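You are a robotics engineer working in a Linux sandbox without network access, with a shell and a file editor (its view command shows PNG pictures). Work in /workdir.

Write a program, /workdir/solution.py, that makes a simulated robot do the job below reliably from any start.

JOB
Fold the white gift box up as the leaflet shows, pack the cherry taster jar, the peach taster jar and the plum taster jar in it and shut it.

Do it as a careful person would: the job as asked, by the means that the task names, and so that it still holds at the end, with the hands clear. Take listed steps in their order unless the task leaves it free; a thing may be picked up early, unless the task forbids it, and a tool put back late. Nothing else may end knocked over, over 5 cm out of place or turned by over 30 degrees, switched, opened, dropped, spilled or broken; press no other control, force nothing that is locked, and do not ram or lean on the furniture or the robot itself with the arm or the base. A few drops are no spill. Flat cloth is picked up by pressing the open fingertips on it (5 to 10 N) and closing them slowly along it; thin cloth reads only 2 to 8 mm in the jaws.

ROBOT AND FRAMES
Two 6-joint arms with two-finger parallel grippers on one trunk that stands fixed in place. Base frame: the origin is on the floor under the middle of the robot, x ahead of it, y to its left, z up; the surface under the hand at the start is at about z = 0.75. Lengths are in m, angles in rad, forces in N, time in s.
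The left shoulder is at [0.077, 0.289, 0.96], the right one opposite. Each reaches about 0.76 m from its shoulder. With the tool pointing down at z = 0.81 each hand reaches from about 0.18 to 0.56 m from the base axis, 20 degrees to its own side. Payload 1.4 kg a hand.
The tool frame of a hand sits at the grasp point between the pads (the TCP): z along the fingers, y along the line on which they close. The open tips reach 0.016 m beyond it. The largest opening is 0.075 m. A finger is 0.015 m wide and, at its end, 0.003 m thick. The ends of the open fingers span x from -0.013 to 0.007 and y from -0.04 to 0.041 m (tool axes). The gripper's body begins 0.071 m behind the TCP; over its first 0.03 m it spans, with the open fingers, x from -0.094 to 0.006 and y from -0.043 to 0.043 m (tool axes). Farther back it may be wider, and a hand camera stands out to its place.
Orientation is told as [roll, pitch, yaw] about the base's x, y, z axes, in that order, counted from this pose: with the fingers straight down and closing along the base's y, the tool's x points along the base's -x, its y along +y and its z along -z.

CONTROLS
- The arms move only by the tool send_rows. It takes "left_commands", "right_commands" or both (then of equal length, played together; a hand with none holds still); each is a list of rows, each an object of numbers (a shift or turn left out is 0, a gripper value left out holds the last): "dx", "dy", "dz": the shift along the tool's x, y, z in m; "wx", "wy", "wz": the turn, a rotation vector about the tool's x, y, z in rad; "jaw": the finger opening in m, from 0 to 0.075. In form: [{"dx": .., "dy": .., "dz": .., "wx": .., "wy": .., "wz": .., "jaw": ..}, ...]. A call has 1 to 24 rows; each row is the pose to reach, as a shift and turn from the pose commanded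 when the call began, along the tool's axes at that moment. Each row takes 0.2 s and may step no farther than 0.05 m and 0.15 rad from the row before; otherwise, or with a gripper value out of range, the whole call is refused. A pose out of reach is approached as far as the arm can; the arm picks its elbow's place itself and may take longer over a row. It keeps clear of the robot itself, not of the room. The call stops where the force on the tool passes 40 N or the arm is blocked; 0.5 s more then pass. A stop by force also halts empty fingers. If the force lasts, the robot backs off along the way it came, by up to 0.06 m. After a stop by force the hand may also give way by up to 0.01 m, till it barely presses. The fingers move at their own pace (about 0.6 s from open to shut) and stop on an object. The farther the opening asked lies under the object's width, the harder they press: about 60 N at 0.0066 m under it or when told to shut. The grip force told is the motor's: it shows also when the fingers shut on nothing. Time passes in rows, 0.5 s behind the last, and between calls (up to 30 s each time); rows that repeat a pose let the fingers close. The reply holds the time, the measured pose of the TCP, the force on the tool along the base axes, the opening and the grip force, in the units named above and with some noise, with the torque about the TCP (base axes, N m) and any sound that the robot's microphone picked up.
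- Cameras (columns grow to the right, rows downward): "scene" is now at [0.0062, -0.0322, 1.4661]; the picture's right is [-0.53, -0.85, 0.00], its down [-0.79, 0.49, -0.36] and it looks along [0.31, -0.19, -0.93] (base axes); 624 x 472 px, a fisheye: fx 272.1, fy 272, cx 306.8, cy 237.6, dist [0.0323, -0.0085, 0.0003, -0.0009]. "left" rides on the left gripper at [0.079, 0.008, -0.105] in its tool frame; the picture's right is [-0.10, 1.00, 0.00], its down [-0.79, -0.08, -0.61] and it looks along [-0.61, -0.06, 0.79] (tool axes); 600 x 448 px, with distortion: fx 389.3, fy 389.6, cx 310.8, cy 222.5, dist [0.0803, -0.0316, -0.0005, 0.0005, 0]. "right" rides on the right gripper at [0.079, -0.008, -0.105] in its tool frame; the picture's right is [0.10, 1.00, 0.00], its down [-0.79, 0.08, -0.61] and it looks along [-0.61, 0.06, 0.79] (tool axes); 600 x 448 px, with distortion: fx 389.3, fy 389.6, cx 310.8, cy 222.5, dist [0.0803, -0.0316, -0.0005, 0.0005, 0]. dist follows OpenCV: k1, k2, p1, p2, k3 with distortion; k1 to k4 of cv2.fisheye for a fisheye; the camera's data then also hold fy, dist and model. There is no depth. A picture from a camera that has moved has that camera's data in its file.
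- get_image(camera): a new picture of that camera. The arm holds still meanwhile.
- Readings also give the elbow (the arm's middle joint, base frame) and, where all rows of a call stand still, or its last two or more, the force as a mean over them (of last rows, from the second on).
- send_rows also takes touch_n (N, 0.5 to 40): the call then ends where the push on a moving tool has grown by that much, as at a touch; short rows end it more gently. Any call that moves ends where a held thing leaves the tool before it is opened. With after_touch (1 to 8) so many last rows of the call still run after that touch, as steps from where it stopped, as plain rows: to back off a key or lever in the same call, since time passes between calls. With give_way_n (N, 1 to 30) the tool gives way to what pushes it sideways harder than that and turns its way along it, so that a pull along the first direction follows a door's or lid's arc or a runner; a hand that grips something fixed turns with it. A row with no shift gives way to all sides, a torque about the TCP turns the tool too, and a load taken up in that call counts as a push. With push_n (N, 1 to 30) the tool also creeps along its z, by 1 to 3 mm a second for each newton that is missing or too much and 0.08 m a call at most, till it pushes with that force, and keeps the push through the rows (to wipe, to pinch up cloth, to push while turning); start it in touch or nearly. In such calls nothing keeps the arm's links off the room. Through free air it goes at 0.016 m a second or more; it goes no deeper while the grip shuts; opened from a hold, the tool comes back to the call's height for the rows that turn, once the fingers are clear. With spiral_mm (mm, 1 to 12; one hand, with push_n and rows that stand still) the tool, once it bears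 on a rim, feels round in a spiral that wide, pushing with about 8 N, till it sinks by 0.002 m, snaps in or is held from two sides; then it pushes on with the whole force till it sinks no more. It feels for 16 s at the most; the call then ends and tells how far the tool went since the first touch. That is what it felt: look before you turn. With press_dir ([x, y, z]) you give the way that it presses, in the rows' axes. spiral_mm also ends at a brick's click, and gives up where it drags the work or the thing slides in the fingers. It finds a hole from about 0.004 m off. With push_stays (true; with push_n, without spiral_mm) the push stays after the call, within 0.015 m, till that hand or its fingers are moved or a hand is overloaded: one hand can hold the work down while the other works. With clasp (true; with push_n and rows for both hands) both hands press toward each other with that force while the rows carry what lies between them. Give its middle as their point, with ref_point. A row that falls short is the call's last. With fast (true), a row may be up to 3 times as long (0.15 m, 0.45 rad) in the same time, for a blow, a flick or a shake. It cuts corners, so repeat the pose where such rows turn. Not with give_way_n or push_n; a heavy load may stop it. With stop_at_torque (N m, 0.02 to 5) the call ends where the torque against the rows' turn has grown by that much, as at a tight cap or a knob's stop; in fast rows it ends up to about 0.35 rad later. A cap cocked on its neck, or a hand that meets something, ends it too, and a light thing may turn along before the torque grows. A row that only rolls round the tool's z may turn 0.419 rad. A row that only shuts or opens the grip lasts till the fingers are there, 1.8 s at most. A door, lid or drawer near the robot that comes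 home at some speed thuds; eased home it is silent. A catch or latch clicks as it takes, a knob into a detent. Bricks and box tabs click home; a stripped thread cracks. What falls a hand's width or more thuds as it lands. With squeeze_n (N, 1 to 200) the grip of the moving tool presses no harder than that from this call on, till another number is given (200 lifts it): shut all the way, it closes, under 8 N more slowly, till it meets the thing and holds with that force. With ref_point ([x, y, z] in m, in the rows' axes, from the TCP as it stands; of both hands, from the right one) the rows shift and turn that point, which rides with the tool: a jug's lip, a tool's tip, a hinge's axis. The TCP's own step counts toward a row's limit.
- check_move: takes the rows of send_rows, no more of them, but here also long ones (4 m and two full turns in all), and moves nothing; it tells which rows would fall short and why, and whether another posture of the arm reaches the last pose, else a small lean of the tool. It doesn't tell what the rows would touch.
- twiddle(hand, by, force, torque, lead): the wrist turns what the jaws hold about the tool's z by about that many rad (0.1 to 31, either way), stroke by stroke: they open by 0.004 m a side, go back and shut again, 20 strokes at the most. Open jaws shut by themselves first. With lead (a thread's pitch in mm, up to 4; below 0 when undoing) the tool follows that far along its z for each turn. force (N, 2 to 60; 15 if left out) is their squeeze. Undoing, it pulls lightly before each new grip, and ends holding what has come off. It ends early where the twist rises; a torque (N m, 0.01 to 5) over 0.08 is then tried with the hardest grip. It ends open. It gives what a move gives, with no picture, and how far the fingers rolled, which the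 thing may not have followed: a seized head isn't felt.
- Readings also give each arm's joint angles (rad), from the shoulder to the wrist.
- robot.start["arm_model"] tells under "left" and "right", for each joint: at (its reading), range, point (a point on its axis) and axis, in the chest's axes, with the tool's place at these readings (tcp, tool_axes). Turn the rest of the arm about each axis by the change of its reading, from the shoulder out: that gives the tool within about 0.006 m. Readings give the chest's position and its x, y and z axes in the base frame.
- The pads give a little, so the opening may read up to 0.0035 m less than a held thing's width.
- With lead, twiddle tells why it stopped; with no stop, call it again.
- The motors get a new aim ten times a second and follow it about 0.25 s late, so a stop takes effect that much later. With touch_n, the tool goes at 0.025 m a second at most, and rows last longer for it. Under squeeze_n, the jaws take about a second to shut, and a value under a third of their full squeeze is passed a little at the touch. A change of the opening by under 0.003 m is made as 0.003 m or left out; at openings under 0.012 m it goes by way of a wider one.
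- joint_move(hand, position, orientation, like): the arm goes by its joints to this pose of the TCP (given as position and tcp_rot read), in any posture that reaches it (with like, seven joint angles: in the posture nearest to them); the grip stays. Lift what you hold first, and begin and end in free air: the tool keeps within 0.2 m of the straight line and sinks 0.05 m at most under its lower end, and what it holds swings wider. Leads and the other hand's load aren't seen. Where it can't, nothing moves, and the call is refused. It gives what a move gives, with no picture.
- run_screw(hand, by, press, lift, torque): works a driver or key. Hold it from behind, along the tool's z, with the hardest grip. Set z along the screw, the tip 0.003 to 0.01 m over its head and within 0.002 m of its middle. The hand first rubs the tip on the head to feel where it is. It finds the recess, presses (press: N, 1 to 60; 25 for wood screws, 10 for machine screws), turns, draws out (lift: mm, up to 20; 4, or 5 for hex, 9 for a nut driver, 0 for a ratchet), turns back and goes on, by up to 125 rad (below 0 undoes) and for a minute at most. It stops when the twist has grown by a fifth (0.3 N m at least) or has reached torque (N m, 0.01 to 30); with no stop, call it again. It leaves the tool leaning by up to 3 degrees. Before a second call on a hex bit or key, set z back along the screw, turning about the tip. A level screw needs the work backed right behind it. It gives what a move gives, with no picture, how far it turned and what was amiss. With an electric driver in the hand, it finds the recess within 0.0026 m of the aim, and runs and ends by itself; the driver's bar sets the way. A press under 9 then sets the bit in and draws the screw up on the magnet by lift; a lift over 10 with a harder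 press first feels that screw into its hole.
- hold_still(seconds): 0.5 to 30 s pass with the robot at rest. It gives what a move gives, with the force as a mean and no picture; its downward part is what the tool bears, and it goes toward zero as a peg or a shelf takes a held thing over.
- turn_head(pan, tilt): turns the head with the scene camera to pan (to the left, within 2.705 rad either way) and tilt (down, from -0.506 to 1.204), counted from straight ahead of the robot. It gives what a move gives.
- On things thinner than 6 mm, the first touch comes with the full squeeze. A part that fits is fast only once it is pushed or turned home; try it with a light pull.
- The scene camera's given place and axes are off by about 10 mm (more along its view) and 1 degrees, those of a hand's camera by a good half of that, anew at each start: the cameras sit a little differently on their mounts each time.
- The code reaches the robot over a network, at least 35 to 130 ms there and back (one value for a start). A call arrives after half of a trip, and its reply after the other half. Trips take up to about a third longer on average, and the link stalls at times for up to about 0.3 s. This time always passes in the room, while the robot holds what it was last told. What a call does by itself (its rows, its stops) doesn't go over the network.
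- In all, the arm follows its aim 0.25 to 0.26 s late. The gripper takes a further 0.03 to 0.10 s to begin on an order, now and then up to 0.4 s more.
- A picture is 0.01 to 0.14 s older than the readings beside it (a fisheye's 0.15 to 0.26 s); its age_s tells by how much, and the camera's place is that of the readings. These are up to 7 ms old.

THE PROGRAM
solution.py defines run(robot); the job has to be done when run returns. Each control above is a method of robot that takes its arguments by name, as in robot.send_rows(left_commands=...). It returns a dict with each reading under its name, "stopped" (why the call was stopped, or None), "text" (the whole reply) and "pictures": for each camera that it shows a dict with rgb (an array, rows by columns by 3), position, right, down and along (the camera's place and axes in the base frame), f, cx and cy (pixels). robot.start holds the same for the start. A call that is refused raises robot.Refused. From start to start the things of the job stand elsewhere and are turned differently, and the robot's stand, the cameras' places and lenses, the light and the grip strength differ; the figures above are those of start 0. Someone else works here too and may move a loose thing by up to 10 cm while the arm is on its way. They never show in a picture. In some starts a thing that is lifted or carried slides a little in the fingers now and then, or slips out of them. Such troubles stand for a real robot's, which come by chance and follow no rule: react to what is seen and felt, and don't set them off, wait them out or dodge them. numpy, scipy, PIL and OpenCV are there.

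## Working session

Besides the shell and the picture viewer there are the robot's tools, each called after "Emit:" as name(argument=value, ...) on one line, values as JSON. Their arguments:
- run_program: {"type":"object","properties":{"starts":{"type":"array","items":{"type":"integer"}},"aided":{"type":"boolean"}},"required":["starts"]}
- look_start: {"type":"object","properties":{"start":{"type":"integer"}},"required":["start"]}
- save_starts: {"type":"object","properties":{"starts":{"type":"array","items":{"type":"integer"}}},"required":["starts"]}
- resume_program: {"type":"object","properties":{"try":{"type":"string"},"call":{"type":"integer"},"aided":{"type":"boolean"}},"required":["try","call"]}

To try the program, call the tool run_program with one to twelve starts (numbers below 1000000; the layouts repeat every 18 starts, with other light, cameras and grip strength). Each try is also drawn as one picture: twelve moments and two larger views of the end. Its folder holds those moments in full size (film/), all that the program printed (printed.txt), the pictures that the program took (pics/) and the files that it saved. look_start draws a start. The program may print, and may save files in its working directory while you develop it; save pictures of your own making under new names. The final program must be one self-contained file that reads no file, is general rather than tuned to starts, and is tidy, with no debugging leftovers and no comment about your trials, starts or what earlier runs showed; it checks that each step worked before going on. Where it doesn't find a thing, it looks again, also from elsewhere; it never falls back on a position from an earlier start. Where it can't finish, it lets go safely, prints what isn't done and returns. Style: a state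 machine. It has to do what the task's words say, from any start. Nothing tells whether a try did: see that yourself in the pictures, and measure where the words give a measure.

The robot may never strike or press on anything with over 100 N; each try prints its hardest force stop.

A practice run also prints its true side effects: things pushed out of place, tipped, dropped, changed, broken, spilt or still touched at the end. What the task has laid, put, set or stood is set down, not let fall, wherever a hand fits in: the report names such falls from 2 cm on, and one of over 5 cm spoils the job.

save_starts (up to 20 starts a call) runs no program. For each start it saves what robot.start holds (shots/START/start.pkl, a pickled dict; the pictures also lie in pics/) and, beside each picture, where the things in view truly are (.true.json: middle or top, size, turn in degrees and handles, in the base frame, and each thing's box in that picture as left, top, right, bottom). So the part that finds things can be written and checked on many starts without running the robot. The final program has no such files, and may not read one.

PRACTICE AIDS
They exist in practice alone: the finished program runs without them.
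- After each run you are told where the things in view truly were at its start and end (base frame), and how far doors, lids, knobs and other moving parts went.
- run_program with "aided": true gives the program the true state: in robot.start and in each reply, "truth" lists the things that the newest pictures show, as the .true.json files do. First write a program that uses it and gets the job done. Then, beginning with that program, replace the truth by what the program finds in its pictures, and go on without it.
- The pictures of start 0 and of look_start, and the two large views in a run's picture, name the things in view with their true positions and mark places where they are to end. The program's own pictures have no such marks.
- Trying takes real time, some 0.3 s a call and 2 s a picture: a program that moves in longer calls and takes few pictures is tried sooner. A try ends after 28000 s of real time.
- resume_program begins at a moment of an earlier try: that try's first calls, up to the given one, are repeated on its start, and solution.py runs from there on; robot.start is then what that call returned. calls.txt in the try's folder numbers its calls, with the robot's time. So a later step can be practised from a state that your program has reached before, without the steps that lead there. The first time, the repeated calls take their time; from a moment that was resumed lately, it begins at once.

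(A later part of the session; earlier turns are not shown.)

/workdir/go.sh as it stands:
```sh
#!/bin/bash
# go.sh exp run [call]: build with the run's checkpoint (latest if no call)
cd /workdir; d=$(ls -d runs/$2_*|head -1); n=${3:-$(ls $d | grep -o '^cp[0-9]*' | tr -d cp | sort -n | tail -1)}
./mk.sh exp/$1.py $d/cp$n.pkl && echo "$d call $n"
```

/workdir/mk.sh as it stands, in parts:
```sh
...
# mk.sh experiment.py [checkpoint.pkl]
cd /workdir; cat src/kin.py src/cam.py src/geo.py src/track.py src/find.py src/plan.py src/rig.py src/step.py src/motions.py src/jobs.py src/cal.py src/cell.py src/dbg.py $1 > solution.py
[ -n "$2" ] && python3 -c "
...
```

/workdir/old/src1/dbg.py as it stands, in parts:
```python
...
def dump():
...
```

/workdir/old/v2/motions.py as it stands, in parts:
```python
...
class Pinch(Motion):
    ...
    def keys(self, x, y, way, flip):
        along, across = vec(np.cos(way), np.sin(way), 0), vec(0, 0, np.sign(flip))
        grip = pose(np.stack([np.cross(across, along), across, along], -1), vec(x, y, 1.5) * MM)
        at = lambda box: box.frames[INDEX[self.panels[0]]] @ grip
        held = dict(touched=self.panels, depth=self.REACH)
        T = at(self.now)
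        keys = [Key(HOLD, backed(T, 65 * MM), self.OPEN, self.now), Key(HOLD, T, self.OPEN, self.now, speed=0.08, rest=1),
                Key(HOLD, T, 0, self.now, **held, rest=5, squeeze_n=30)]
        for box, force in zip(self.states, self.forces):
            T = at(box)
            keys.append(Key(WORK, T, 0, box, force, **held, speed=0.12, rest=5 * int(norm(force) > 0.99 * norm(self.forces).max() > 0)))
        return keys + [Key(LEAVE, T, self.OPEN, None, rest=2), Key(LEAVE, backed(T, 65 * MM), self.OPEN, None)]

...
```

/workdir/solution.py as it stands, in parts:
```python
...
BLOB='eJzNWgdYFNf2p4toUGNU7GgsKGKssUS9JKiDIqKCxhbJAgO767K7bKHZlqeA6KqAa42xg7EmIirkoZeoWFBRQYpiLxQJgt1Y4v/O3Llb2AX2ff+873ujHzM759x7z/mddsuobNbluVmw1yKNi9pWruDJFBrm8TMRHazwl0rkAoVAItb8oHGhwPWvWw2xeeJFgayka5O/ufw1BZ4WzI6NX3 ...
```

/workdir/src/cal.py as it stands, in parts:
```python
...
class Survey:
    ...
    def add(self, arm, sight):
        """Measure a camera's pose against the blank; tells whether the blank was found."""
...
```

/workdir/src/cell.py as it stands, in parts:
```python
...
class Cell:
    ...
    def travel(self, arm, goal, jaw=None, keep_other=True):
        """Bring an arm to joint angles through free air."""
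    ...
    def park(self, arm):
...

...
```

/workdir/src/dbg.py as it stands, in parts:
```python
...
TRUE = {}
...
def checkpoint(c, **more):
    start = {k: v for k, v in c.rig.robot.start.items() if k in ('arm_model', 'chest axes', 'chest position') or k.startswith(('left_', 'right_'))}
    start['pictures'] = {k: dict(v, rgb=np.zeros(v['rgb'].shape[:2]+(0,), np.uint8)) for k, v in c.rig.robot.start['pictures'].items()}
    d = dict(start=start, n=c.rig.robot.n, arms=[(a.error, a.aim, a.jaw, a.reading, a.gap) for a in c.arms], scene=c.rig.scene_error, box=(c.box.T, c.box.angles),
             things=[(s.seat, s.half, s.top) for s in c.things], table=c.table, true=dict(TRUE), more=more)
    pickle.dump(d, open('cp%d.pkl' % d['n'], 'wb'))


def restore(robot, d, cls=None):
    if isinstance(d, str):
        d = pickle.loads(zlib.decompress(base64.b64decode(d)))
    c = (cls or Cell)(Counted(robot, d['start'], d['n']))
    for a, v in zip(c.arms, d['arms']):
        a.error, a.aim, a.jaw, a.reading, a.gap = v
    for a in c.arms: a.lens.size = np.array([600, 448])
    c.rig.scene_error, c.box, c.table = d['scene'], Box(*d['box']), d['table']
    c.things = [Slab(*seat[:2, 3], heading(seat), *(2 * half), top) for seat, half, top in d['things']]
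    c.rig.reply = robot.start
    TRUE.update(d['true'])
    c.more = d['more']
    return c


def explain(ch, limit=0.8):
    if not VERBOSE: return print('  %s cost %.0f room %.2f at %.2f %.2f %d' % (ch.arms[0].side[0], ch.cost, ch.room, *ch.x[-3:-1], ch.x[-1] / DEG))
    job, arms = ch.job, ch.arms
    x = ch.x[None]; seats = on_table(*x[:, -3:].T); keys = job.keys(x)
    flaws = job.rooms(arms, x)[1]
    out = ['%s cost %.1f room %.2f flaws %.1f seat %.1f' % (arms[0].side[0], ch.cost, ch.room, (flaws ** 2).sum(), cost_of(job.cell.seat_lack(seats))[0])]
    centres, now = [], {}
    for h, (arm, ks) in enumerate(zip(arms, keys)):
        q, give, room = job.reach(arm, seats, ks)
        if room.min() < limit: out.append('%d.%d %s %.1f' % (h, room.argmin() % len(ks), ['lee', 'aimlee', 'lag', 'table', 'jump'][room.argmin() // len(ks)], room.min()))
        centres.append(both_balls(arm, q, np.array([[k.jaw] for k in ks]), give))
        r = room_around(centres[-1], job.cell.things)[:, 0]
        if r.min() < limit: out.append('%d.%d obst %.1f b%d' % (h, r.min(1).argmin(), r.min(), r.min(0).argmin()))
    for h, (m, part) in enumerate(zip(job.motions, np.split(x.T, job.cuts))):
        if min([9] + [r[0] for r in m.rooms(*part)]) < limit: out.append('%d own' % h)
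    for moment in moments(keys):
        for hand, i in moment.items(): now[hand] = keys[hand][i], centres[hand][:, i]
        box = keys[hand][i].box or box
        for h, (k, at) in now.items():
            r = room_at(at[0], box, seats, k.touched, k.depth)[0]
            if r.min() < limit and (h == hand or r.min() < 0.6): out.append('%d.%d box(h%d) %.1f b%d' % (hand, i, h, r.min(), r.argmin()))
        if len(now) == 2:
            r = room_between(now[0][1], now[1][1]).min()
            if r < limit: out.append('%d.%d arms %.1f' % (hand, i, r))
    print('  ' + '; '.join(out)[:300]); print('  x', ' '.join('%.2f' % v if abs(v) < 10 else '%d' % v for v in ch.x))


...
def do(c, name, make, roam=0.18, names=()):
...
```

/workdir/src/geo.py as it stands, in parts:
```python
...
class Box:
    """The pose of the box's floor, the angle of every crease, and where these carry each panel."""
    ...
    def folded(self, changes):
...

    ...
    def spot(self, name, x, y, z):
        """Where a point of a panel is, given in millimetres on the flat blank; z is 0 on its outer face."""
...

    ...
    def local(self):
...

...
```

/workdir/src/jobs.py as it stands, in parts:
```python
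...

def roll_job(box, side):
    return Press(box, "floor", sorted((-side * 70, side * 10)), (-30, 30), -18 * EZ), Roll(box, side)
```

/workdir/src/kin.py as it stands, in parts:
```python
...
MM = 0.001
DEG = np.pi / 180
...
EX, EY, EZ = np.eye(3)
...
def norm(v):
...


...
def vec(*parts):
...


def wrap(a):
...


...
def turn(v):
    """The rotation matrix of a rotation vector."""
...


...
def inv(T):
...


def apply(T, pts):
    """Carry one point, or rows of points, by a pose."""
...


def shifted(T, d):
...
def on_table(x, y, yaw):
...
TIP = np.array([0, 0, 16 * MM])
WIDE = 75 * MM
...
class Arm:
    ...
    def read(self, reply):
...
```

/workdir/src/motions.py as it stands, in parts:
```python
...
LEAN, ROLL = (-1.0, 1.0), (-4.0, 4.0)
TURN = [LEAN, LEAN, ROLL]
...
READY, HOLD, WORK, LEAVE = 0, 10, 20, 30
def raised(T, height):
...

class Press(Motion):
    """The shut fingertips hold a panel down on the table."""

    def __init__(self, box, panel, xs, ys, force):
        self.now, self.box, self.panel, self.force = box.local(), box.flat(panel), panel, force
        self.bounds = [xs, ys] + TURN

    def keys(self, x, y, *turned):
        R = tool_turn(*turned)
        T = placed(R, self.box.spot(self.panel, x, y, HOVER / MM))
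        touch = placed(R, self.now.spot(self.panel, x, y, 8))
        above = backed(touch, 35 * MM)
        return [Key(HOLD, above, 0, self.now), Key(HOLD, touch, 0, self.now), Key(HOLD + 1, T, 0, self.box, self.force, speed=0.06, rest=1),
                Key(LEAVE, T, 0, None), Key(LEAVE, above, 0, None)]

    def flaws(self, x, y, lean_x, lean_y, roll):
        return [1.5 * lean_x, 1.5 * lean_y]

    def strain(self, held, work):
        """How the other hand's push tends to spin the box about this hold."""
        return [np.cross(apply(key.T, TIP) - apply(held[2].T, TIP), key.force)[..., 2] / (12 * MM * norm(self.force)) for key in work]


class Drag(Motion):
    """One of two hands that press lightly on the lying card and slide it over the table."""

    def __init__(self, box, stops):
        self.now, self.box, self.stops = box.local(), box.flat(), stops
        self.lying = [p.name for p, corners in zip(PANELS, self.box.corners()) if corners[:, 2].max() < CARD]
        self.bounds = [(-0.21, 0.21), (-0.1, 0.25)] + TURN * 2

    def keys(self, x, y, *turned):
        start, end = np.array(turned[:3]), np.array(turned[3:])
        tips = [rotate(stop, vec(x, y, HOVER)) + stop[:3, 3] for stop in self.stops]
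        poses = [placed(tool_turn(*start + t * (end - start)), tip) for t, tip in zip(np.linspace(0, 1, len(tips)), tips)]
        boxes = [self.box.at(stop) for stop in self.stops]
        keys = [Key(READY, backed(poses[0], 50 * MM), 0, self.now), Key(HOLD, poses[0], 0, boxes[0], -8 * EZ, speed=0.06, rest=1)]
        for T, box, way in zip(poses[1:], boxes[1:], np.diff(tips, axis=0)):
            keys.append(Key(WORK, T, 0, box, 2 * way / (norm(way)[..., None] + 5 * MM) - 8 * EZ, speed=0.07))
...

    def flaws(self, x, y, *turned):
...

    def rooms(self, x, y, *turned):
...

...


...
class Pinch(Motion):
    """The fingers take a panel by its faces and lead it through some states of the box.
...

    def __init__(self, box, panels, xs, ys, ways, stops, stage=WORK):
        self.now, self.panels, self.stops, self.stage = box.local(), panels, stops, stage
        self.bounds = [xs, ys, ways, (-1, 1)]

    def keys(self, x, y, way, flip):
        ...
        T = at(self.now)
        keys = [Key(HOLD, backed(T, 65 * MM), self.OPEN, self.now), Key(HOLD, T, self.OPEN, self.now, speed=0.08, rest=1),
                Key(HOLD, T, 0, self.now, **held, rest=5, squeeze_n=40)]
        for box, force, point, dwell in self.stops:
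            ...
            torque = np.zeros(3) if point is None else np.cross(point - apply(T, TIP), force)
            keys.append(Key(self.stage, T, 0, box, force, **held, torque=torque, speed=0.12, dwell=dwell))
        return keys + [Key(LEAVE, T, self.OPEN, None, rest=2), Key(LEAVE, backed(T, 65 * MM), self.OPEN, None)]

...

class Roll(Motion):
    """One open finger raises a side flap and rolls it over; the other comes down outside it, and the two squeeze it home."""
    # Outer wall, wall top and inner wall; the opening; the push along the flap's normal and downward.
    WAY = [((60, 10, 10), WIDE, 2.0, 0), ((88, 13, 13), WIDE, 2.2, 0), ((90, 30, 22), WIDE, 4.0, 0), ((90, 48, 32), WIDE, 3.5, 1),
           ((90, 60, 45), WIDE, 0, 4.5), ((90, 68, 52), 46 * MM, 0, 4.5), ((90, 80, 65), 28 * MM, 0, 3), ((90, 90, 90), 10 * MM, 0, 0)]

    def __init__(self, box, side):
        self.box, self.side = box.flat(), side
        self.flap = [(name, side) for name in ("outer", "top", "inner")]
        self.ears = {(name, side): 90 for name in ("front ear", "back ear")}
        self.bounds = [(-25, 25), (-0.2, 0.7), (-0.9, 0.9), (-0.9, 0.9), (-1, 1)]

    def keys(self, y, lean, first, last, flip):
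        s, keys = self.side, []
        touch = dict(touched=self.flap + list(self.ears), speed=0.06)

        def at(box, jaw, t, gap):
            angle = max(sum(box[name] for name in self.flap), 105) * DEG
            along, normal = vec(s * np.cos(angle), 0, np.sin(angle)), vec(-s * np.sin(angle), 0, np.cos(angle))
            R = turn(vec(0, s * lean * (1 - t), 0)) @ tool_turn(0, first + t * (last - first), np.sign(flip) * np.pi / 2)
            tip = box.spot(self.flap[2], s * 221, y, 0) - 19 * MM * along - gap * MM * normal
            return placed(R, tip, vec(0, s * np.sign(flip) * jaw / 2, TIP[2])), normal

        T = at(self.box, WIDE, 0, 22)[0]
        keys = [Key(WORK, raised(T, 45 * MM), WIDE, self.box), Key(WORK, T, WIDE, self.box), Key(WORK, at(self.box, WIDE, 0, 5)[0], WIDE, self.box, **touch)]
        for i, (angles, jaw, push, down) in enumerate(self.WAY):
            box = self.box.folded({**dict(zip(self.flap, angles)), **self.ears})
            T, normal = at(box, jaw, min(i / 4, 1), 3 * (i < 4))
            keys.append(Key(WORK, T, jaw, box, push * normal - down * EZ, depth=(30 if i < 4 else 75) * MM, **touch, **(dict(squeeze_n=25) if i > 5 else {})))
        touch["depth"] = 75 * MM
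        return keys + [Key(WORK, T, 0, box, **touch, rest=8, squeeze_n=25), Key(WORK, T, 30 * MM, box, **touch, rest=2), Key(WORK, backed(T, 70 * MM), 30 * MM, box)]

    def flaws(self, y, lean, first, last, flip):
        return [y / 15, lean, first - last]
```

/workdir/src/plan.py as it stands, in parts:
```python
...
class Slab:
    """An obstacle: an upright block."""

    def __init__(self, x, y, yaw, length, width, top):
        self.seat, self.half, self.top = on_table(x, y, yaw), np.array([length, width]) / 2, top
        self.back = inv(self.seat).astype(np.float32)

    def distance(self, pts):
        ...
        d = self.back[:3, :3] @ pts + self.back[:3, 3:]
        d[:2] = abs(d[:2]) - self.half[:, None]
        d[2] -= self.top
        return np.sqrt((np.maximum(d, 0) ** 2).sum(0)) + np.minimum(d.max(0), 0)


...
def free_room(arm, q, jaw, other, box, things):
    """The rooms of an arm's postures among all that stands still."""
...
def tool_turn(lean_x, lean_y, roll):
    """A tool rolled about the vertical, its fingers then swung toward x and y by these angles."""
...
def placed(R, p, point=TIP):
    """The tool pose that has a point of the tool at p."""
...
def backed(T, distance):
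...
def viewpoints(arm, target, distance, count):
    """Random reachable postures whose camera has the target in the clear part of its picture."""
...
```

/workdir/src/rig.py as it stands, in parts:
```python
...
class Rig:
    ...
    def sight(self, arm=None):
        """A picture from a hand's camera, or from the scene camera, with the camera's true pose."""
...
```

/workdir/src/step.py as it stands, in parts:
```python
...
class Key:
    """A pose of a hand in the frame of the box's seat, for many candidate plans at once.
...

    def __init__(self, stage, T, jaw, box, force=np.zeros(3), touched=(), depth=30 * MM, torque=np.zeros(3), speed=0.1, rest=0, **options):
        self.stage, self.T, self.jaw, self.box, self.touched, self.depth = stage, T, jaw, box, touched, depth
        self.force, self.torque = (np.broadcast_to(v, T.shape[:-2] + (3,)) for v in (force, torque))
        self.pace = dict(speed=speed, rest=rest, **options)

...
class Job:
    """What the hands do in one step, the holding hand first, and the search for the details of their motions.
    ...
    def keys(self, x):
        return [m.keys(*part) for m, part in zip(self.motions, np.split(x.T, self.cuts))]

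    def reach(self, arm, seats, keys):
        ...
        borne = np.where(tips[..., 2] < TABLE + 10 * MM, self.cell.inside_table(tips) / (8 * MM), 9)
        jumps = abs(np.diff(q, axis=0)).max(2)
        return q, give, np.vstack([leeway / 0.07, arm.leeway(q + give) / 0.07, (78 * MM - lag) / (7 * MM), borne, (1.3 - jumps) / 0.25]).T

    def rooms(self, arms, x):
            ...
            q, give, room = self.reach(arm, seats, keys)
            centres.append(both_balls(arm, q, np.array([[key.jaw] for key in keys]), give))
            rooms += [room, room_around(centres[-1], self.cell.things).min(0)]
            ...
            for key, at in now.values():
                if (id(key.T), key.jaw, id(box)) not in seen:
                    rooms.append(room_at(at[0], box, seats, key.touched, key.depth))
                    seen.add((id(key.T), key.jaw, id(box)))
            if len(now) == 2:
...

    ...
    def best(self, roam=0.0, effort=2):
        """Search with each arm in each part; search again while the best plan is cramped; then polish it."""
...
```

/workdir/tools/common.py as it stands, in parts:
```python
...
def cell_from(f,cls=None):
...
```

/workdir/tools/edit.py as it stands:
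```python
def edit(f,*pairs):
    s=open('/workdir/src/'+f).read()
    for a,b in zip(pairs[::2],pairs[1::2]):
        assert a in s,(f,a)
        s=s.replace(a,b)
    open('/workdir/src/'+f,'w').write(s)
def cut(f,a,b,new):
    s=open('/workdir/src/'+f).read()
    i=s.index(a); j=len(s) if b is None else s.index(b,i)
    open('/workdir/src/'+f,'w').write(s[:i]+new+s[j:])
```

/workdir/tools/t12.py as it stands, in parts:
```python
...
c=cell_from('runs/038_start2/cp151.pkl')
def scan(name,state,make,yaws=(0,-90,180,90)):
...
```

```bash
cd /workdir && python3 - <<'EOF'
exec(open('tools/edit.py').read())
cut('motions.py','class Press(Motion)','class Drag(','''class Press(Motion):
    """The shut fingertips push a panel down: a lying one on the table, or one whose outer face is up on what bears it."""

    def __init__(self, box, panel, xs, ys, force, lying=True):
        self.now, self.box, self.panel, self.force = box.local(), box.flat(panel if lying else "floor"), panel, force
        self.height, self.narrow = (7 if lying else -4), panel[0] == "top"
        self.bounds = [xs, ys] + TURN

    def keys(self, x, y, *turned):
        R = tool_turn(*turned)
        T = placed(R, self.box.spot(self.panel, x, y, self.height))
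        touch = raised(placed(R, self.now.spot(self.panel, x, y, self.height)), MM)
        above = backed(touch, 35 * MM)
        return [Key(HOLD, above, 0, self.now), Key(HOLD, touch, 0, self.now, rest=2 * self.narrow),
                Key(HOLD + 1, T, 0, self.box, self.force, speed=0.06, rest=2), Key(LEAVE, T, 0, None), Key(LEAVE, above, 0, None)]

    def flaws(self, x, y, lean_x, lean_y, roll):
        return [1.5 * lean_x, 1.5 * lean_y] + [5 * lean_x, 3 * lean_y, 4 * np.sin(roll)] * self.narrow

    def strain(self, held, work=()):
        """How the other hand's push tends to spin the box about this hold."""
        return [np.cross(apply(key.T, TIP) - apply(held[2].T, TIP), key.force)[..., 2] / (12 * MM * norm(self.force)) for key in work]


''')
edit('motions.py',"stops, stage=WORK):\n        self.now, self.panels, self.stops, self.stage = box.local(), panels, stops, stage","stops):\n        self.now, self.panels, self.stops = box.local(), panels, stops",
'''[Key(HOLD, backed(T, 65 * MM), self.OPEN, self.now), Key(HOLD, T, self.OPEN, self.now, speed=0.08, rest=1),
                Key(HOLD, T, 0''','''[Key(WORK, backed(T, 65 * MM), self.OPEN, self.now), Key(WORK, T, self.OPEN, self.now, speed=0.08, rest=1),
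                Key(WORK, T, 0''',"Key(self.stage, T, 0, box, force","Key(WORK, T, 0, box, force",
"[Key(LEAVE, T, self.OPEN, None, rest=2), Key(LEAVE, backed(T, 65 * MM), self.OPEN, None)]","[Key(WORK, T, self.OPEN, None, rest=2), Key(WORK, backed(T, 65 * MM), self.OPEN, None)]")
cut('motions.py','class Roll(Motion)',None,'''class Roll(Motion):
    """One open finger raises a side flap and rolls it over; the other comes down outside it, and the two squeeze and push it home."""
    # Outer wall, wall top and inner wall; the opening; the push along the flap's normal and downward.
    WAY = [((60, 10, 10), WIDE, 2.0, 0), ((88, 13, 13), WIDE, 2.2, 0), ((90, 30, 22), WIDE, 4.0, 0), ((90, 48, 32), WIDE, 3.5, 1),
           ((90, 60, 45), WIDE, 0, 4.5), ((90, 68, 52), 46 * MM, 0, 4.5), ((90, 80, 65), 30 * MM, 0, 4)]

    def __init__(self, box, side):
        self.box, self.side = box.flat(), side
        self.flap = [(name, side) for name in ("outer", "top", "inner")]
        self.ears = {(name, side): 90 for name in ("front ear", "back ear")}
        self.over = sum(box[name] for name in self.flap) > 250
        self.bounds = [(-25, 25), (-0.2, 0.7), (-0.9, 0.9), (-0.6, 0.6), (-1, 1)]

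    def state(self, angles):
        return self.box.folded({**dict(zip(self.flap, angles)), **self.ears})

    def keys(self, y, lean, first, last, flip):
        s = self.side
        touch = dict(touched=self.flap + list(self.ears), speed=0.06)
        turned = lambda t: turn(vec(0, s * lean * (1 - t), 0)) @ tool_turn(0, first + t * (last - first), np.sign(flip) * np.pi / 2)

        def at(box, jaw, t, gap):
            angle = max(sum(box[name] for name in self.flap), 105) * DEG
            along, normal = vec(s * np.cos(angle), 0, np.sin(angle)), vec(-s * np.sin(angle), 0, np.cos(angle))
            tip = box.spot(self.flap[2], s * 221, y, 0) - 19 * MM * along - gap * MM * normal
            return placed(turned(t), tip, vec(0, s * np.sign(flip) * jaw / 2, TIP[2])), normal

        shut, T = self.state((90, 80, 100)), placed(turned(1), vec(s * 90, y, 13) * MM)
        deep, clear = dict(touch, depth=85 * MM), Key(WORK, backed(T, 85 * MM), 24 * MM, shut)
        if self.over:
            keys = [clear, Key(WORK, T, 24 * MM, shut, **deep)]
        else:
            start = at(self.box, WIDE, 0, 22)[0]
            keys = [Key(WORK, raised(start, 45 * MM), WIDE, self.box), Key(WORK, start, WIDE, self.box),
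                    Key(WORK, at(self.box, WIDE, 0, 5)[0], WIDE, self.box, **touch)]
            for i, (angles, jaw, push, down) in enumerate(self.WAY):
                box = self.state(angles)
                pushed, normal = at(box, jaw, min(i / 4, 1), 3 * (i < 4))
                keys.append(Key(WORK, pushed, jaw, box, push * normal - down * EZ, **(touch if i < 4 else deep)))
            keys.append(Key(WORK, shifted(T, -s * 9 * MM * EX), 30 * MM, self.state((90, 95, 63)), -7 * EZ, **deep, rest=3))
        clinch = [Key(WORK, T, 0, shut, -EZ, **deep, rest=7, squeeze_n=20), Key(WORK, T, 0, shut, -19 * EZ, **deep, rest=3),
                  Key(WORK, T, 24 * MM, shut, -8 * EZ, **deep, rest=2)]
        return keys + clinch + [Key(WORK, raised(T, 5 * MM), 24 * MM, shut, **deep)] + clinch + [clear]

    def flaws(self, y, lean, first, last, flip):
        return [y / 15, lean, first - last, 2 * last]


JAR_RADIUS, JAR_HEIGHT = 21 * MM, 38 * MM


class Ferry(Motion):
    """The fingers take a standing jar from its sides and stand it on the box's floor; either half may be left out."""
    HOLD_AT = 27 * MM

    def __init__(self, box, source, target, lean=(-0.8, 0.8)):
        self.box, self.source, self.target = box.flat(), source, target
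        self.bounds = [lean, ROLL, ROLL]

    def keys(self, lean, first, last):
        def grasp(foot, roll):
            return placed(turn(vec(0, 0, roll)) @ tool_turn(lean, 0, 0), foot + self.HOLD_AT * EZ, 3 * MM * EZ)

        keys, held = [], 2 * JAR_RADIUS
        if self.source is not None:
            T = grasp(self.source, first)
            keys += [Key(WORK, raised(T, 50 * MM), WIDE, self.box), Key(WORK, T, WIDE, self.box, speed=0.08, rest=2),
                     Key(WORK, T, 0, self.box, gap=held, rest=6, squeeze_n=35), Key(WORK, raised(T, 50 * MM), 0, self.box, gap=held, speed=0.08)]
            for key in keys:
                key.fixed = True
        if self.target is not None:
            T = grasp(self.target, last)
            keys += [Key(WORK, raised(T, 80 * MM), 0, self.box, gap=held), Key(WORK, raised(T, 14 * MM), 0, self.box, gap=held, speed=0.08),
                     Key(WORK, T, 0, self.box, -2.5 * EZ, gap=held, speed=0.03, rest=2), Key(WORK, T, held + 10 * MM, self.box, speed=0.03, rest=3),
                     Key(WORK, raised(T, 70 * MM), held + 10 * MM, self.box, speed=0.08)]
        return keys

    def flaws(self, lean, first, last):
        return [2 * lean]


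class Shut(Motion):
    """The fingers straddle the ridge of lid and tuck, lead the tuck in behind the front wall, and one of them pushes the lid down."""
    # Lid and tuck; the push toward the front and downward.
    WAY = [(12, 92, 1.2, 6), (28, 105, 0.8, 5), (45, 117, 0, 4.5), (58, 124, -0.5, 4.5), (69, 120, -0.5, 5)]

    def __init__(self, box):
        self.box = box.flat()
        self.way = [step for step in self.WAY[:2] if step[0] > box["lid"]] + self.WAY[2:]
        self.bounds = [(-45, 45), (16, 45), (16, 45), (-0.9, 0.9), (-0.9, 0.9), (-1, 1)]

    def keys(self, x, first, last, first_lean, last_lean, flip):
        def at(box, t, gap, spread=None, upright=0.0):
            behind = box.spot("lid", x, 211.4 - first - t * (last - first), -gap)
            across = box.spot("tuck", x, 211.4 + 26, -gap) - behind
            jaw = norm(across) if spread is None else spread + 0 * x
            slope = np.arctan2(-across[..., 2], -across[..., 1]) * (1 - upright)
            R = turn(vec(slope, 0, 0)) @ tool_turn(first_lean + t * (last_lean - first_lean), 0, 0) @ turn(vec(0, 0, np.pi * (flip < 0)))
            return placed(R, behind, vec(0, np.sign(flip) * jaw / 2, TIP[2])), np.minimum(jaw, WIDE)

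        def state(lid, tuck):
            wings = {("wing", s): max(self.box["wing", s], min(45 + lid, 88)) for s in (1, -1)}
            return self.box.folded({"lid": lid, "tuck": tuck, **wings})

        touch = dict(touched=("lid", "tuck"), depth=45 * MM, speed=0.06)
        T, jaw = at(self.box, 0, 6)
        keys = [Key(WORK, backed(T, 45 * MM), jaw, self.box), Key(WORK, T, jaw, self.box, **touch)]
        for i, (lid, tuck, ahead, down) in enumerate(self.way, 1):
            box = state(lid, max(tuck, self.box["tuck"]))
            keys.append(Key(WORK, *at(box, i / len(self.way), 1), box, vec(0, -ahead, -down), **touch))
        for lid, tuck, down, upright, rest in ((72, 100, 5, 0.4, 0), (90, 90, 9, 0.6, 0), (90, 90, 18, 0.6, 5)):
            box = state(lid, tuck)
            T, jaw = at(box, 1, 2, 66 * MM, upright)
            keys.append(Key(WORK, T, jaw, box, -down * EZ, **touch, rest=rest))
        return keys + [Key(WORK, raised(T, 4 * MM), jaw, box, **touch), Key(WORK, raised(T, 60 * MM), jaw, box)]

    def flaws(self, x, first, last, first_lean, last_lean, flip):
        return [x / 30, (first - 28) / 12, (last - 28) / 8, first_lean, 2 * last_lean, first_lean - last_lean]
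''')
edit('step.py',"torque=np.zeros(3), speed=0.1, rest=0, **options):","torque=np.zeros(3), gap=None,\n                 speed=0.1, rest=0, **options):",
"        self.pace =","        self.gap, self.fixed = np.broadcast_to(jaw if gap is None else gap, T.shape[:-2]), False\n        self.pace =",
'''        return [m.keys(*part) for m, part in zip(self.motions, np.split(x.T, self.cuts))]
''','''        all_keys = [m.keys(*part) for m, part in zip(self.motions, np.split(x.T, self.cuts))]
        for key in all_keys[-1]:
            if key.fixed:
                key.T = inv(on_table(*x.T[-3:])) @ key.T
        return all_keys
''',"np.array([[key.jaw] for key in keys])","np.array([key.gap for key in keys])",
"if (id(key.T), key.jaw, id(box)) not in seen:","if (id(key.T), key.gap.flat[0], id(box)) not in seen:","seen.add((id(key.T), key.jaw, id(box)))","seen.add((id(key.T), key.gap.flat[0], id(box)))",
"        jumps = abs(np.diff(q, axis=0)).max(2)\n","        jumps = abs(np.diff(q, axis=0)).max(2) * np.array([[a.fixed == b.fixed] for a, b in zip(keys, keys[1:])])\n")
edit('dbg.py',"np.array([[k.jaw] for k in ks])","np.array([k.gap for k in ks])")
cut('jobs.py','def roll_job',None,'''def roll_job(box, side):
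    return Press(box, "floor", sorted((-side * 70, side * 10)), (-30, 30), -18 * EZ), Roll(box, side)


def press_side(box, side, force):
    return Press(box, ("top", side), (side * 158.5,) * 2, (-30, 30), -force * EZ, lying=False)


def seat_job(box, side):
    return (press_side(box, side, 22),)


def wing_job(box, side):
    wing, flat = ("wing", side), box.flat()
    stops = [(flat.folded({wing: a}), -1.5 * EZ, None, 10 * (a > 110)) for a in (40, 80, 115, 70) if a > min(box[wing], 65)]
    ways = sorted((-np.pi / 2, -np.pi / 2 - side * 1.9))
    return press_side(box, -side, 12), Pinch(box, (wing,), sorted((side * 102, side * 122)), (150, 185), ways, stops)


def tuck_job(box, most=120):
    states = [(box.flat().folded({"lid": 0, "tuck": a}), a) for a in (40, 80, most, 0.6 * most) if a > min(box["tuck"], 65)]
    stops = [(state, -(7 if a in (40, 80, most) else 1) * EZ, state.spot("tuck", 0, 213, 1.5), 10 * (a == most)) for state, a in states]
    return (Pinch(box, ("tuck",), (-65, 65), (230, 252), (-np.pi, 0), stops),)


def shut_job(box):
    return (Shut(box),)
''')
EOF
cat > tools/t13.py <<'EOF'
exec(open('/workdir/tools/t12.py').read().split("if __name__")[0])
S={'front':88,'back':88}
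for s in (1,-1): S.update({(n,s):90 for n in ('front ear','back ear','outer','top','inner')})
def sc(name,more,make):
    res=[]
    for yaw in (0,-90,180,90):
        c.box=Box(on_table(0.4,0.05,yaw*DEG)).folded({**S,**more})
        ch=Job(c,*make(c.box)).best(0.12)
        res.append('%s %.0f/%.2f @%.2f,%.2f,%d'%(ch.arms[-1].side[0],ch.cost,ch.room,ch.x[-3],ch.x[-2],wrap(ch.x[-1])/DEG))
    print(name,' | '.join(res),flush=True)
W={('wing',1):65,('wing',-1):65}
if __name__=='__main__':
  if sys.argv[1]=='0':
    sc('seat',{},lambda b:seat_job(b,1))
    sc('wing+ TK0',{},lambda b:wing_job(b,1))
    sc('wing- TK0',{},lambda b:wing_job(b,-1))
    sc('wing+ TK85',{'tuck':85},lambda b:wing_job(b,1))
    sc('jar',{},lambda b:(Ferry(b,vec(0.53,-0.19,0.754),vec(0.048,0.004,0.003)),))
  else:
    sc('tuck120 W0',{},tuck_job)
    sc('tuck120 W65',W,tuck_job)
    sc('tuck150 W0',{},lambda b:tuck_job(b,150))
    sc('shut',{**W,'tuck':70},shut_job)
    sc('jar0',{},lambda b:(Ferry(b,vec(0.61,-0.29,0.754),vec(0.0,0.004,0.003)),))
EOF
sed -i 's/^c=cell_from.*/&; c.things=c.things[1:]+[Slab(0.46,-0.22,-68*DEG,0.12,0.26,0.004)]/' tools/t12.py
(OMP_NUM_THREADS=1 python3 tools/t13.py 0 > /tmp/a0 2>&1 &  OMP_NUM_THREADS=1 python3 tools/t13.py 1 > /tmp/a1 2>&1; wait; cat /tmp/a0 /tmp/a1)
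```

```text
seat r 0/1.56 @0.38,0.06,19 | r 0/1.60 @0.40,0.05,-92 | l 0/1.60 @0.40,0.05,-177 | r 0/2.04 @0.40,0.05,89
wing+ TK0 r 2/1.29 @0.40,0.06,-85 | r 2/1.26 @0.40,0.06,-81 | r 2/1.31 @0.41,0.05,-86 | l 2/1.19 @0.39,0.09,102
wing- TK0 l 7/0.75 @0.36,0.05,4 | l 2/1.16 @0.43,0.04,-87 | r 8/0.82 @0.34,0.00,100 | r 3/1.34 @0.33,-0.05,83
wing+ TK85 l 23/0.30 @0.31,0.08,96 | r 28/0.42 @0.50,0.15,-88 | r 29/0.42 @0.49,0.15,-87 | l 12/0.32 @0.30,0.07,95
jar l 28/0.27 @0.38,0.03,-11 | l 26/0.14 @0.40,0.05,-130 | l 26/0.14 @0.40,0.05,177 | l 26/0.14 @0.40,0.05,123
tuck120 W0 l 2/1.15 @0.49,0.07,-15 | l 2/1.08 @0.48,0.11,-81 | l 4/0.85 @0.52,0.06,165 | l 55/-0.67 @0.44,-0.03,78
tuck120 W65 l 149/-0.65 @0.49,0.08,-14 | l 147/-0.98 @0.49,0.11,-117 | l 183/-1.04 @0.50,0.11,168 | l 246/-1.00 @0.43,-0.03,78
tuck150 W0 l 887/-2.06 @0.48,0.08,-15 | l 397/-2.13 @0.47,0.05,-83 | l 1529/-5.58 @0.49,0.14,164 | l 1270/-2.85 @0.45,0.12,-6
shut r 0/1.59 @0.39,0.06,-20 | r 0/1.59 @0.39,0.05,-25 | r 0/1.59 @0.40,0.06,128 | r 0/1.59 @0.39,0.05,123
jar0 l 3/1.39 @0.40,0.05,-1 | l 3/1.39 @0.40,0.05,-89 | l 3/1.38 @0.40,0.04,-134 | l 3/1.39 @0.39,0.05,43
```

```bash
cd /workdir && cat > tools/t14.py <<'EOF'
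exec(open('/workdir/tools/t13.py').read().split("if __name__")[0])
def one(name,more,make,yaw=-87,roam=0.12):
    c.box=Box(on_table(0.42,0.05,yaw*DEG)).folded({**S,**more})
    ch=Job(c,*make(c.box)).best(roam); print(name); explain(ch,1.0)
if __name__=='__main__':
    for t in ((48,4),(48,-8),(-48,-8),(0,12)):
        one('jar %d %d'%t,{},lambda b:(Ferry(b,vec(0.53,-0.19,0.754),vec(*t,3)*MM),))
    one('wing TK70',{'tuck':70},lambda b:wing_job(b,1))
    one('tuck105 W60',{('wing',1):60,('wing',-1):60},lambda b:tuck_job(b,105))
    one('tuck120 W0',{},lambda b:tuck_job(b,120))
EOF
python3 tools/t14.py
```

```text
Traceback (most recent call last):
  File "/workdir/tools/t14.py", line 1, in <module>
    exec(open('/workdir/tools/t13.py').read().split("if __name__")[0])
    ~~~~^^^^^^^^^^^^^^^^^^^^^^^^^^^^^^^^^^^^^^^^^^^^^^^^^^^^^^^^^^^^^^
  File "<string>", line 1
    exec(open('/workdir/tools/t12.py').read().split("
                                                    ^
SyntaxError: unterminated string literal (detected at line 1)
```

```bash
cd /workdir && cat > tools/scan.py <<'EOF'
exec(open('/workdir/tools/common.py').read())
c=cell_from('runs/038_start2/cp151.pkl'); c.things=c.things[1:]+[Slab(0.46,-0.22,-68*DEG,0.12,0.26,0.004)]
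S={'front':88,'back':88}
for s in (1,-1): S.update({(n,s):90 for n in ('front ear','back ear','outer','top','inner')})
def sc(name,state,make,y=0.05):
    res=[]
    for yaw in (0,-90,180,90):
        c.box=Box(on_table(0.4,y,yaw*DEG)).folded(state)
        ch=Job(c,*make(c.box)).best(0.12)
        res.append('%s %.0f/%.2f @%.2f,%.2f,%d'%(ch.arms[len(ch.keys)-1].side[0],ch.cost,ch.room,ch.x[-3],ch.x[-2],wrap(ch.x[-1])/DEG))
    print(name,' | '.join(res),flush=True)
def one(name,state,make,yaw=-87,roam=0.12,at=(0.42,0.05)):
    c.box=Box(on_table(*at,yaw*DEG)).folded(state)
    ch=Job(c,*make(c.box)).best(roam); print(name); explain(ch,1.0); return ch
EOF
cat > tools/t14.py <<'EOF'
exec(open('/workdir/tools/scan.py').read())
for t in ((48,4),(48,-8),(-48,-8),(0,12)):
    one('jar %d %d'%t,S,lambda b:(Ferry(b,vec(0.53,-0.19,0.754),vec(*t,3)*MM),))
one('wing TK70',{**S,'tuck':70},lambda b:wing_job(b,1))
one('tuck105 W60',{**S,('wing',1):60,('wing',-1):60},lambda b:tuck_job(b,105))
one('tuck120 W0',S,lambda b:tuck_job(b,120))
EOF
python3 tools/t14.py
```

```text
jar 48 4
  r cost 26.3 room 0.14 flaws 0.0 seat 0.1; 0.4 box(h0) 1.0 b50; 0.5 box(h0) 0.7 b50; 0.6 box(h0) 0.7 b50; 0.7 box(h0) 0.1 b43; 0.8 box(h0) 0.5 b43
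  x -0.06 2.21 -2.93 0.41 0.04 -2.31
jar 48 -8
  r cost 1.9 room 0.76 flaws 0.1 seat 0.1; 0.7 box(h0) 0.8 b16
  x 0.17 -0.11 3.14 0.42 0.05 -2.29
jar -48 -8
  r cost 2.8 room 0.70 flaws 0.6 seat 0.1; 0.7 box(h0) 0.7 b16
  x 0.37 -0.21 -3.09 0.41 0.05 -2.29
jar 0 12
  r cost 3.8 room 1.23 flaws 2.6 seat 0.0
  x 0.80 1.10 1.57 0.42 0.05 -1.52
wing TK70
  l cost 9.9 room 0.71 flaws 2.9 seat 1.0; 1.0 obst 1.0 b58; 1 own; 1.1 box(h1) 0.9 b58; 1.2 box(h1) 0.9 b58; 1.5 box(h1) 0.7 b13; 1.5 arms 0.9
  x -158 -23 0.32 -0.04 3.07 122 160 -3.02 0.74 0.49 0.15 -1.48
tuck105 W60
  r cost 0.9 room 1.17 flaws 0.3 seat 0.4
  x 9.08 252 -2.57 0.59 0.46 0.09 -2.43
tuck120 W0
  r cost 1.6 room 1.11 flaws 0.6 seat 0.3
  x 60 250 -3.07 0.10 0.48 0.09 -1.51
```

```bash
cd /workdir && python3 - <<'EOF'
exec(open('tools/edit.py').read())
edit('jobs.py',"def tuck_job(box, most=120):","def tuck_job(box, most=108):")
edit('plan.py','''    """An obstacle: an upright block."""

    def __init__(self, x, y, yaw, length, width, top):
        self.seat, self.half, self.top = on_table(x, y, yaw), np.array([length, width]) / 2, top
''','''    """An obstacle: an upright block, or with a radius a round thing."""

    def __init__(self, x, y, yaw, length, width, top, radius=0.0):
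        self.seat, self.half, self.top, self.radius = on_table(x, y, yaw), np.array([length, width]) / 2, top, radius
''','''        d[:2] = abs(d[:2]) - self.half[:, None]
        d[2] -= self.top
        return np.sqrt((np.maximum(d, 0) ** 2).sum(0)) + np.minimum(d.max(0), 0)''','''        outside = lambda d: np.sqrt((np.maximum(d, 0) ** 2).sum(0)) + np.minimum(d.max(0), 0)
        return outside(np.array([outside(abs(d[:2]) - self.half[:, None].astype(np.float32)) - self.radius, d[2] - self.top]))''')
edit('dbg.py',"[(s.seat, s.half, s.top) for s in c.things]","[(s.seat, s.half, s.top, s.radius) for s in c.things]","*(2 * half), top) for seat, half, top in","*(2 * half), *rest) for seat, half, *rest in")
EOF
cat > exp/e29.py <<'EOF'
def run(robot):
    global VERBOSE
    c=restore(robot,BLOB)
    for side in (1,-1):
        VERBOSE=1
        do(c,'roll %d'%side,lambda b:roll_job(b,side))
        do(c,'seat %d'%side,lambda b:seat_job(b,side))
    VERBOSE=0
    R=c.arms[1]; c.park(c.arms[0])
    t=TRUE['peach taster jar']['centre']
    for i in range(3):
        q=viewpoints(R,vec(*t),(0.22,0.3),2000); q=q[free_room(R,q,WIDE,c.arms[0],c.box,c.things).min(1)>4]
        c.travel(R,q[norm(q-R.q).argsort()[20*i]],WIDE); s=c.rig.sight(R)
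        pickle.dump((s.view.__dict__,s.T,s.hidden>0),open('jars%d.pkl'%i,'wb'))
    checkpoint(c,**c.more)
EOF
./go.sh e29 048 362 || ls runs/048_start2
```

```text
runs/048_start2 call 362
```

Emit:
resume_program(try="048_start2", call=362, aided=true)

```text
start 2: the program crashed; ended at 1133 s after 78 calls; force stops 0; side effects: none; picture: runs/053_start2/film.png
truly, at the start (base frame, m): white gift box middle [0.389, 0.171, 0.751], turned -64.0 degrees; cherry taster jar middle [0.385, -0.25, 0.773], turned -68.0 degrees; white gift box inside top [0.393, 0.173, 0.753], turned -64.0 degrees; peach taster jar middle [0.459, -0.22, 0.773], turned -68.0 degrees; plum taster jar middle [0.533, -0.189, 0.773], turned -68.0 degrees; white gift box front wall middle [0.315, 0.136, 0.751], turned to 0.0 degrees (shut 90.0, open 0.0); white gift box right front ear middle [0.365, 0.035, 0.751], turned to -0.0 degrees (shut 90.0, open 0.0); white gift box left front ear middle [0.267, 0.238, 0.751], turned to -0.0 degrees (shut 90.0, open 0.0); white gift box right outer wall middle [0.443, 0.06, 0.751], turned to -0.0 degrees (shut 90.0, open 0.0); white gift box left outer wall middle [0.335, 0.283, 0.751], turned to -0.0 degrees (shut 90.0, open 0.0); white gift box back wall middle [0.463, 0.207, 0.751], turned to -0.0 degrees (shut 90.0, open 0.0); white gift box right wall top middle [0.458, 0.029, 0.751], turned to -0.0 degrees (shut 90.0, open 0.0); white gift box left wall top middle [0.32, 0.313, 0.751], turned to -0.0 degrees (shut 90.0, open 0.0); white gift box right back ear middle [0.51, 0.105, 0.751], turned to 0.0 degrees (shut 90.0, open 0.0); white gift box right inner wall middle [0.472, 0.0, 0.751], turned to -0.0 degrees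 (shut 90.0, open 0.0); white gift box left back ear middle [0.412, 0.308, 0.751], turned to 0.0 degrees (shut 90.0, open 0.0)
truly, at the end (base frame, m): white gift box middle [0.342, 0.148, 0.751], turned 168.0 degrees; cherry taster jar middle [0.385, -0.25, 0.773], turned -68.0 degrees; white gift box inside top [0.341, 0.144, 0.753], turned 168.0 degrees; peach taster jar middle [0.459, -0.22, 0.773], turned -68.0 degrees; plum taster jar middle [0.533, -0.189, 0.773], turned -68.0 degrees; white gift box front wall middle [0.353, 0.2, 0.782], turned to 86.0 degrees (shut 90.0, open 0.0); white gift box left lid wing middle [0.43, 0.056, 0.86], turned to 1.3 degrees (shut 90.0, open 0.0); white gift box left front ear middle [0.438, 0.16, 0.782], turned to 87.2 degrees (shut 90.0, open 0.0); white gift box tuck flap middle [0.325, 0.063, 0.936], turned to 1.0 degrees (shut 90.0, open 0.0); white gift box right front ear middle [0.26, 0.197, 0.782], turned to 89.3 degrees (shut 90.0, open 0.0); white gift box left back ear middle [0.425, 0.095, 0.784], turned to 84.4 degrees (shut 90.0, open 0.0); white gift box lid middle [0.327, 0.076, 0.86], turned to 0.5 degrees (shut 90.0, open 0.0); white gift box left outer wall middle [0.462, 0.123, 0.762], turned to 20.8 degrees (shut 90.0, open 0.0); white gift box right inner wall middle [0.24, 0.169, 0.817], turned to 65.1 degrees (shut 90.0, open 0.0); white gift box back wall middle [0.331, 0.092, 0.782], turned to 78.6 degrees (shut 90.0, open 0.0); white gift box left wall top middle [0.493, 0.117, 0.774], turned to -0.0 degrees (shut 90.0, open 0.0)
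truly, parts that move: white gift box front wall turns from 90 (shut) to 0 (open) degrees: 0 at the start, 0 to 87.1 on the way, 86 at the end; white gift box right front ear turns from 90 (shut) to 0 (open) degrees: -0 at the start, -0 to 89.8 on the way, 89.3 at the end; white gift box left front ear turns from 90 (shut) to 0 (open) degrees: -0 at the start, -0 to 87.2 on the way, 87.2 at the end; white gift box right outer wall turns from 90 (shut) to 0 (open) degrees: -0 at the start, -0 to 90.3 on the way, 50.7 at the end; white gift box left outer wall turns from 90 (shut) to 0 (open) degrees: -0 at the start, -0 to 21.9 on the way, 20.8 at the end; white gift box back wall turns from 90 (shut) to 0 (open) degrees: -0 at the start, -0 to 84.7 on the way, 78.6 at the end; white gift box right wall top turns from 90 (shut) to 0 (open) degrees: -0 at the start, -0 to 80.8 on the way, 42.1 at the end; white gift box left wall top turns from 90 (shut) to 0 (open) degrees: -0 at the start, -0 to -0 on the way, -0 at the end
x 35 -19 -0.34 0.13 3.15 -11 -0.20 0.55 0.30 0.06 0.36 0.10 -2.86
  r cost 411.7 room -0.94 flaws 2.1 seat 0.3; 0.2 lag 0.4; 0.0 obst -0.9 b58; 1.1 obst -0.4 b59; 0.1 box(h0) 0.5 b52; 0.2 box(h0) 0.5 b52; 1.0 box(h0) 0.5 b52; 1.0 arms 0.7; 1.1 box(h0) 0.5 b52; 1.1 arms 0.6; 1.2 box(h0) 0.5 b52; 1.3 box(h0) 0.5 b52; 1.4 box(h0) 0.5 b52; 1.5 box(h0) 0.3 b17; 1.5 arms 
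  x 34 16 -0.33 0.04 -3.16 -11 -0.20 0.33 0.50 0.98 0.33 0.15 -3.37
  l cost 0.0 room 1.71 flaws 0.0 seat 0.0
  x 25 -83 1.57 -0.42 0.36 0.10 -2.86
1116 key 1 l 24,-53,20 F 0,0,-1 g26 | F=86 B=79 lfe=87 lbe=84 lO=21 rfe=89 rbe=89 rO=51 rT=42 rI=65 (365 100 y-163 t0) 
1119 key 2 l 25,-53,19 F 0,0,0 g2 | F=86 B=79 lfe=87 lbe=84 lO=21 rfe=89 rbe=89 rO=51 rT=42 rI=65 (366 100 y-163 t0) 
1121 key 8 l 5,-112,19 F 0,0,-2 g2 | F=86 B=79 lfe=87 lbe=84 lO=21 rfe=89 rbe=89 rO=51 rT=42 rI=65 (342 148 y168 t1) 
1122 key 9 l 6,-113,18 F 0,0,0 g26 | F=86 B=79 lfe=87 lbe=84 lO=21 rfe=89 rbe=89 rO=51 rT=42 rI=65 (342 148 y168 t0) 
1124 key 10 l 5,-118,80 F 0,0,3 g26 | F=86 B=79 lfe=87 lbe=84 rfe=89 rbe=89 rO=51 rT=42 rI=65 (342 148 y168 t0) 
look 440: F=86 B=79 rfe=89 rbe=89 rO=51 rT=42 rI=65 lfe=87 lbe=84 lW=2 lO=20 box(0.333 0.146 0.750 y168 t0) share 0.78 off [-0.   0.1  0.6 -1.4  1.5  0.3]
roll -1 8s
  r cost 389.2 room -1.05 flaws 3.2 seat 0.0; 0.2 lag 0.5; 0.0 obst -1.0 b58; 1.1 obst -0.3 b59; 0.1 box(h0) 0.6 b51; 0.2 box(h0) 0.5 b51; 1.0 box(h0) 0.5 b51; 1.0 arms 0.8; 1.1 box(h0) 0.5 b51; 1.1 arms 0.7; 1.2 box(h0) 0.5 b51; 1.3 box(h0) 0.5 b51; 1.4 box(h0) 0.5 b51; 1.5 box(h0) 0.3 b17; 1.5 arms 
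  x 34 18 -0.33 0.05 -3.19 -18 -0.20 0.26 0.46 0.77 0.33 0.15 2.93
  r cost 385.0 room -0.99 flaws 3.0 seat 0.0; 0.2 lag 0.4; 0.0 obst -1.0 b58; 1.0 lee 0.8; 1.1 obst -0.3 b59; 0.1 box(h0) 0.6 b51; 0.2 box(h0) 0.6 b51; 1.0 box(h0) 0.6 b51; 1.0 arms 0.7; 1.1 box(h0) 0.6 b51; 1.1 arms 0.7; 1.2 box(h0) 0.6 b51; 1.3 box(h0) 0.6 b51; 1.4 box(h0) 0.6 b51; 1.5 box(h0) 0.3 b
  x 35 16 -0.32 0.02 -3.18 -18 -0.20 0.30 0.48 0.31 0.33 0.14 2.88
Traceback (most recent call last):
  File "solution.py", line 1888, in run
    do(c,'roll %d'%side,lambda b:roll_job(b,side))
    ~~^^^^^^^^^^^^^^^^^^^^^^^^^^^^^^^^^^^^^^^^^^^^
  File "solution.py", line 1878, in do
    raise Trouble('no plan')
<run_path>.Trouble: no plan
```

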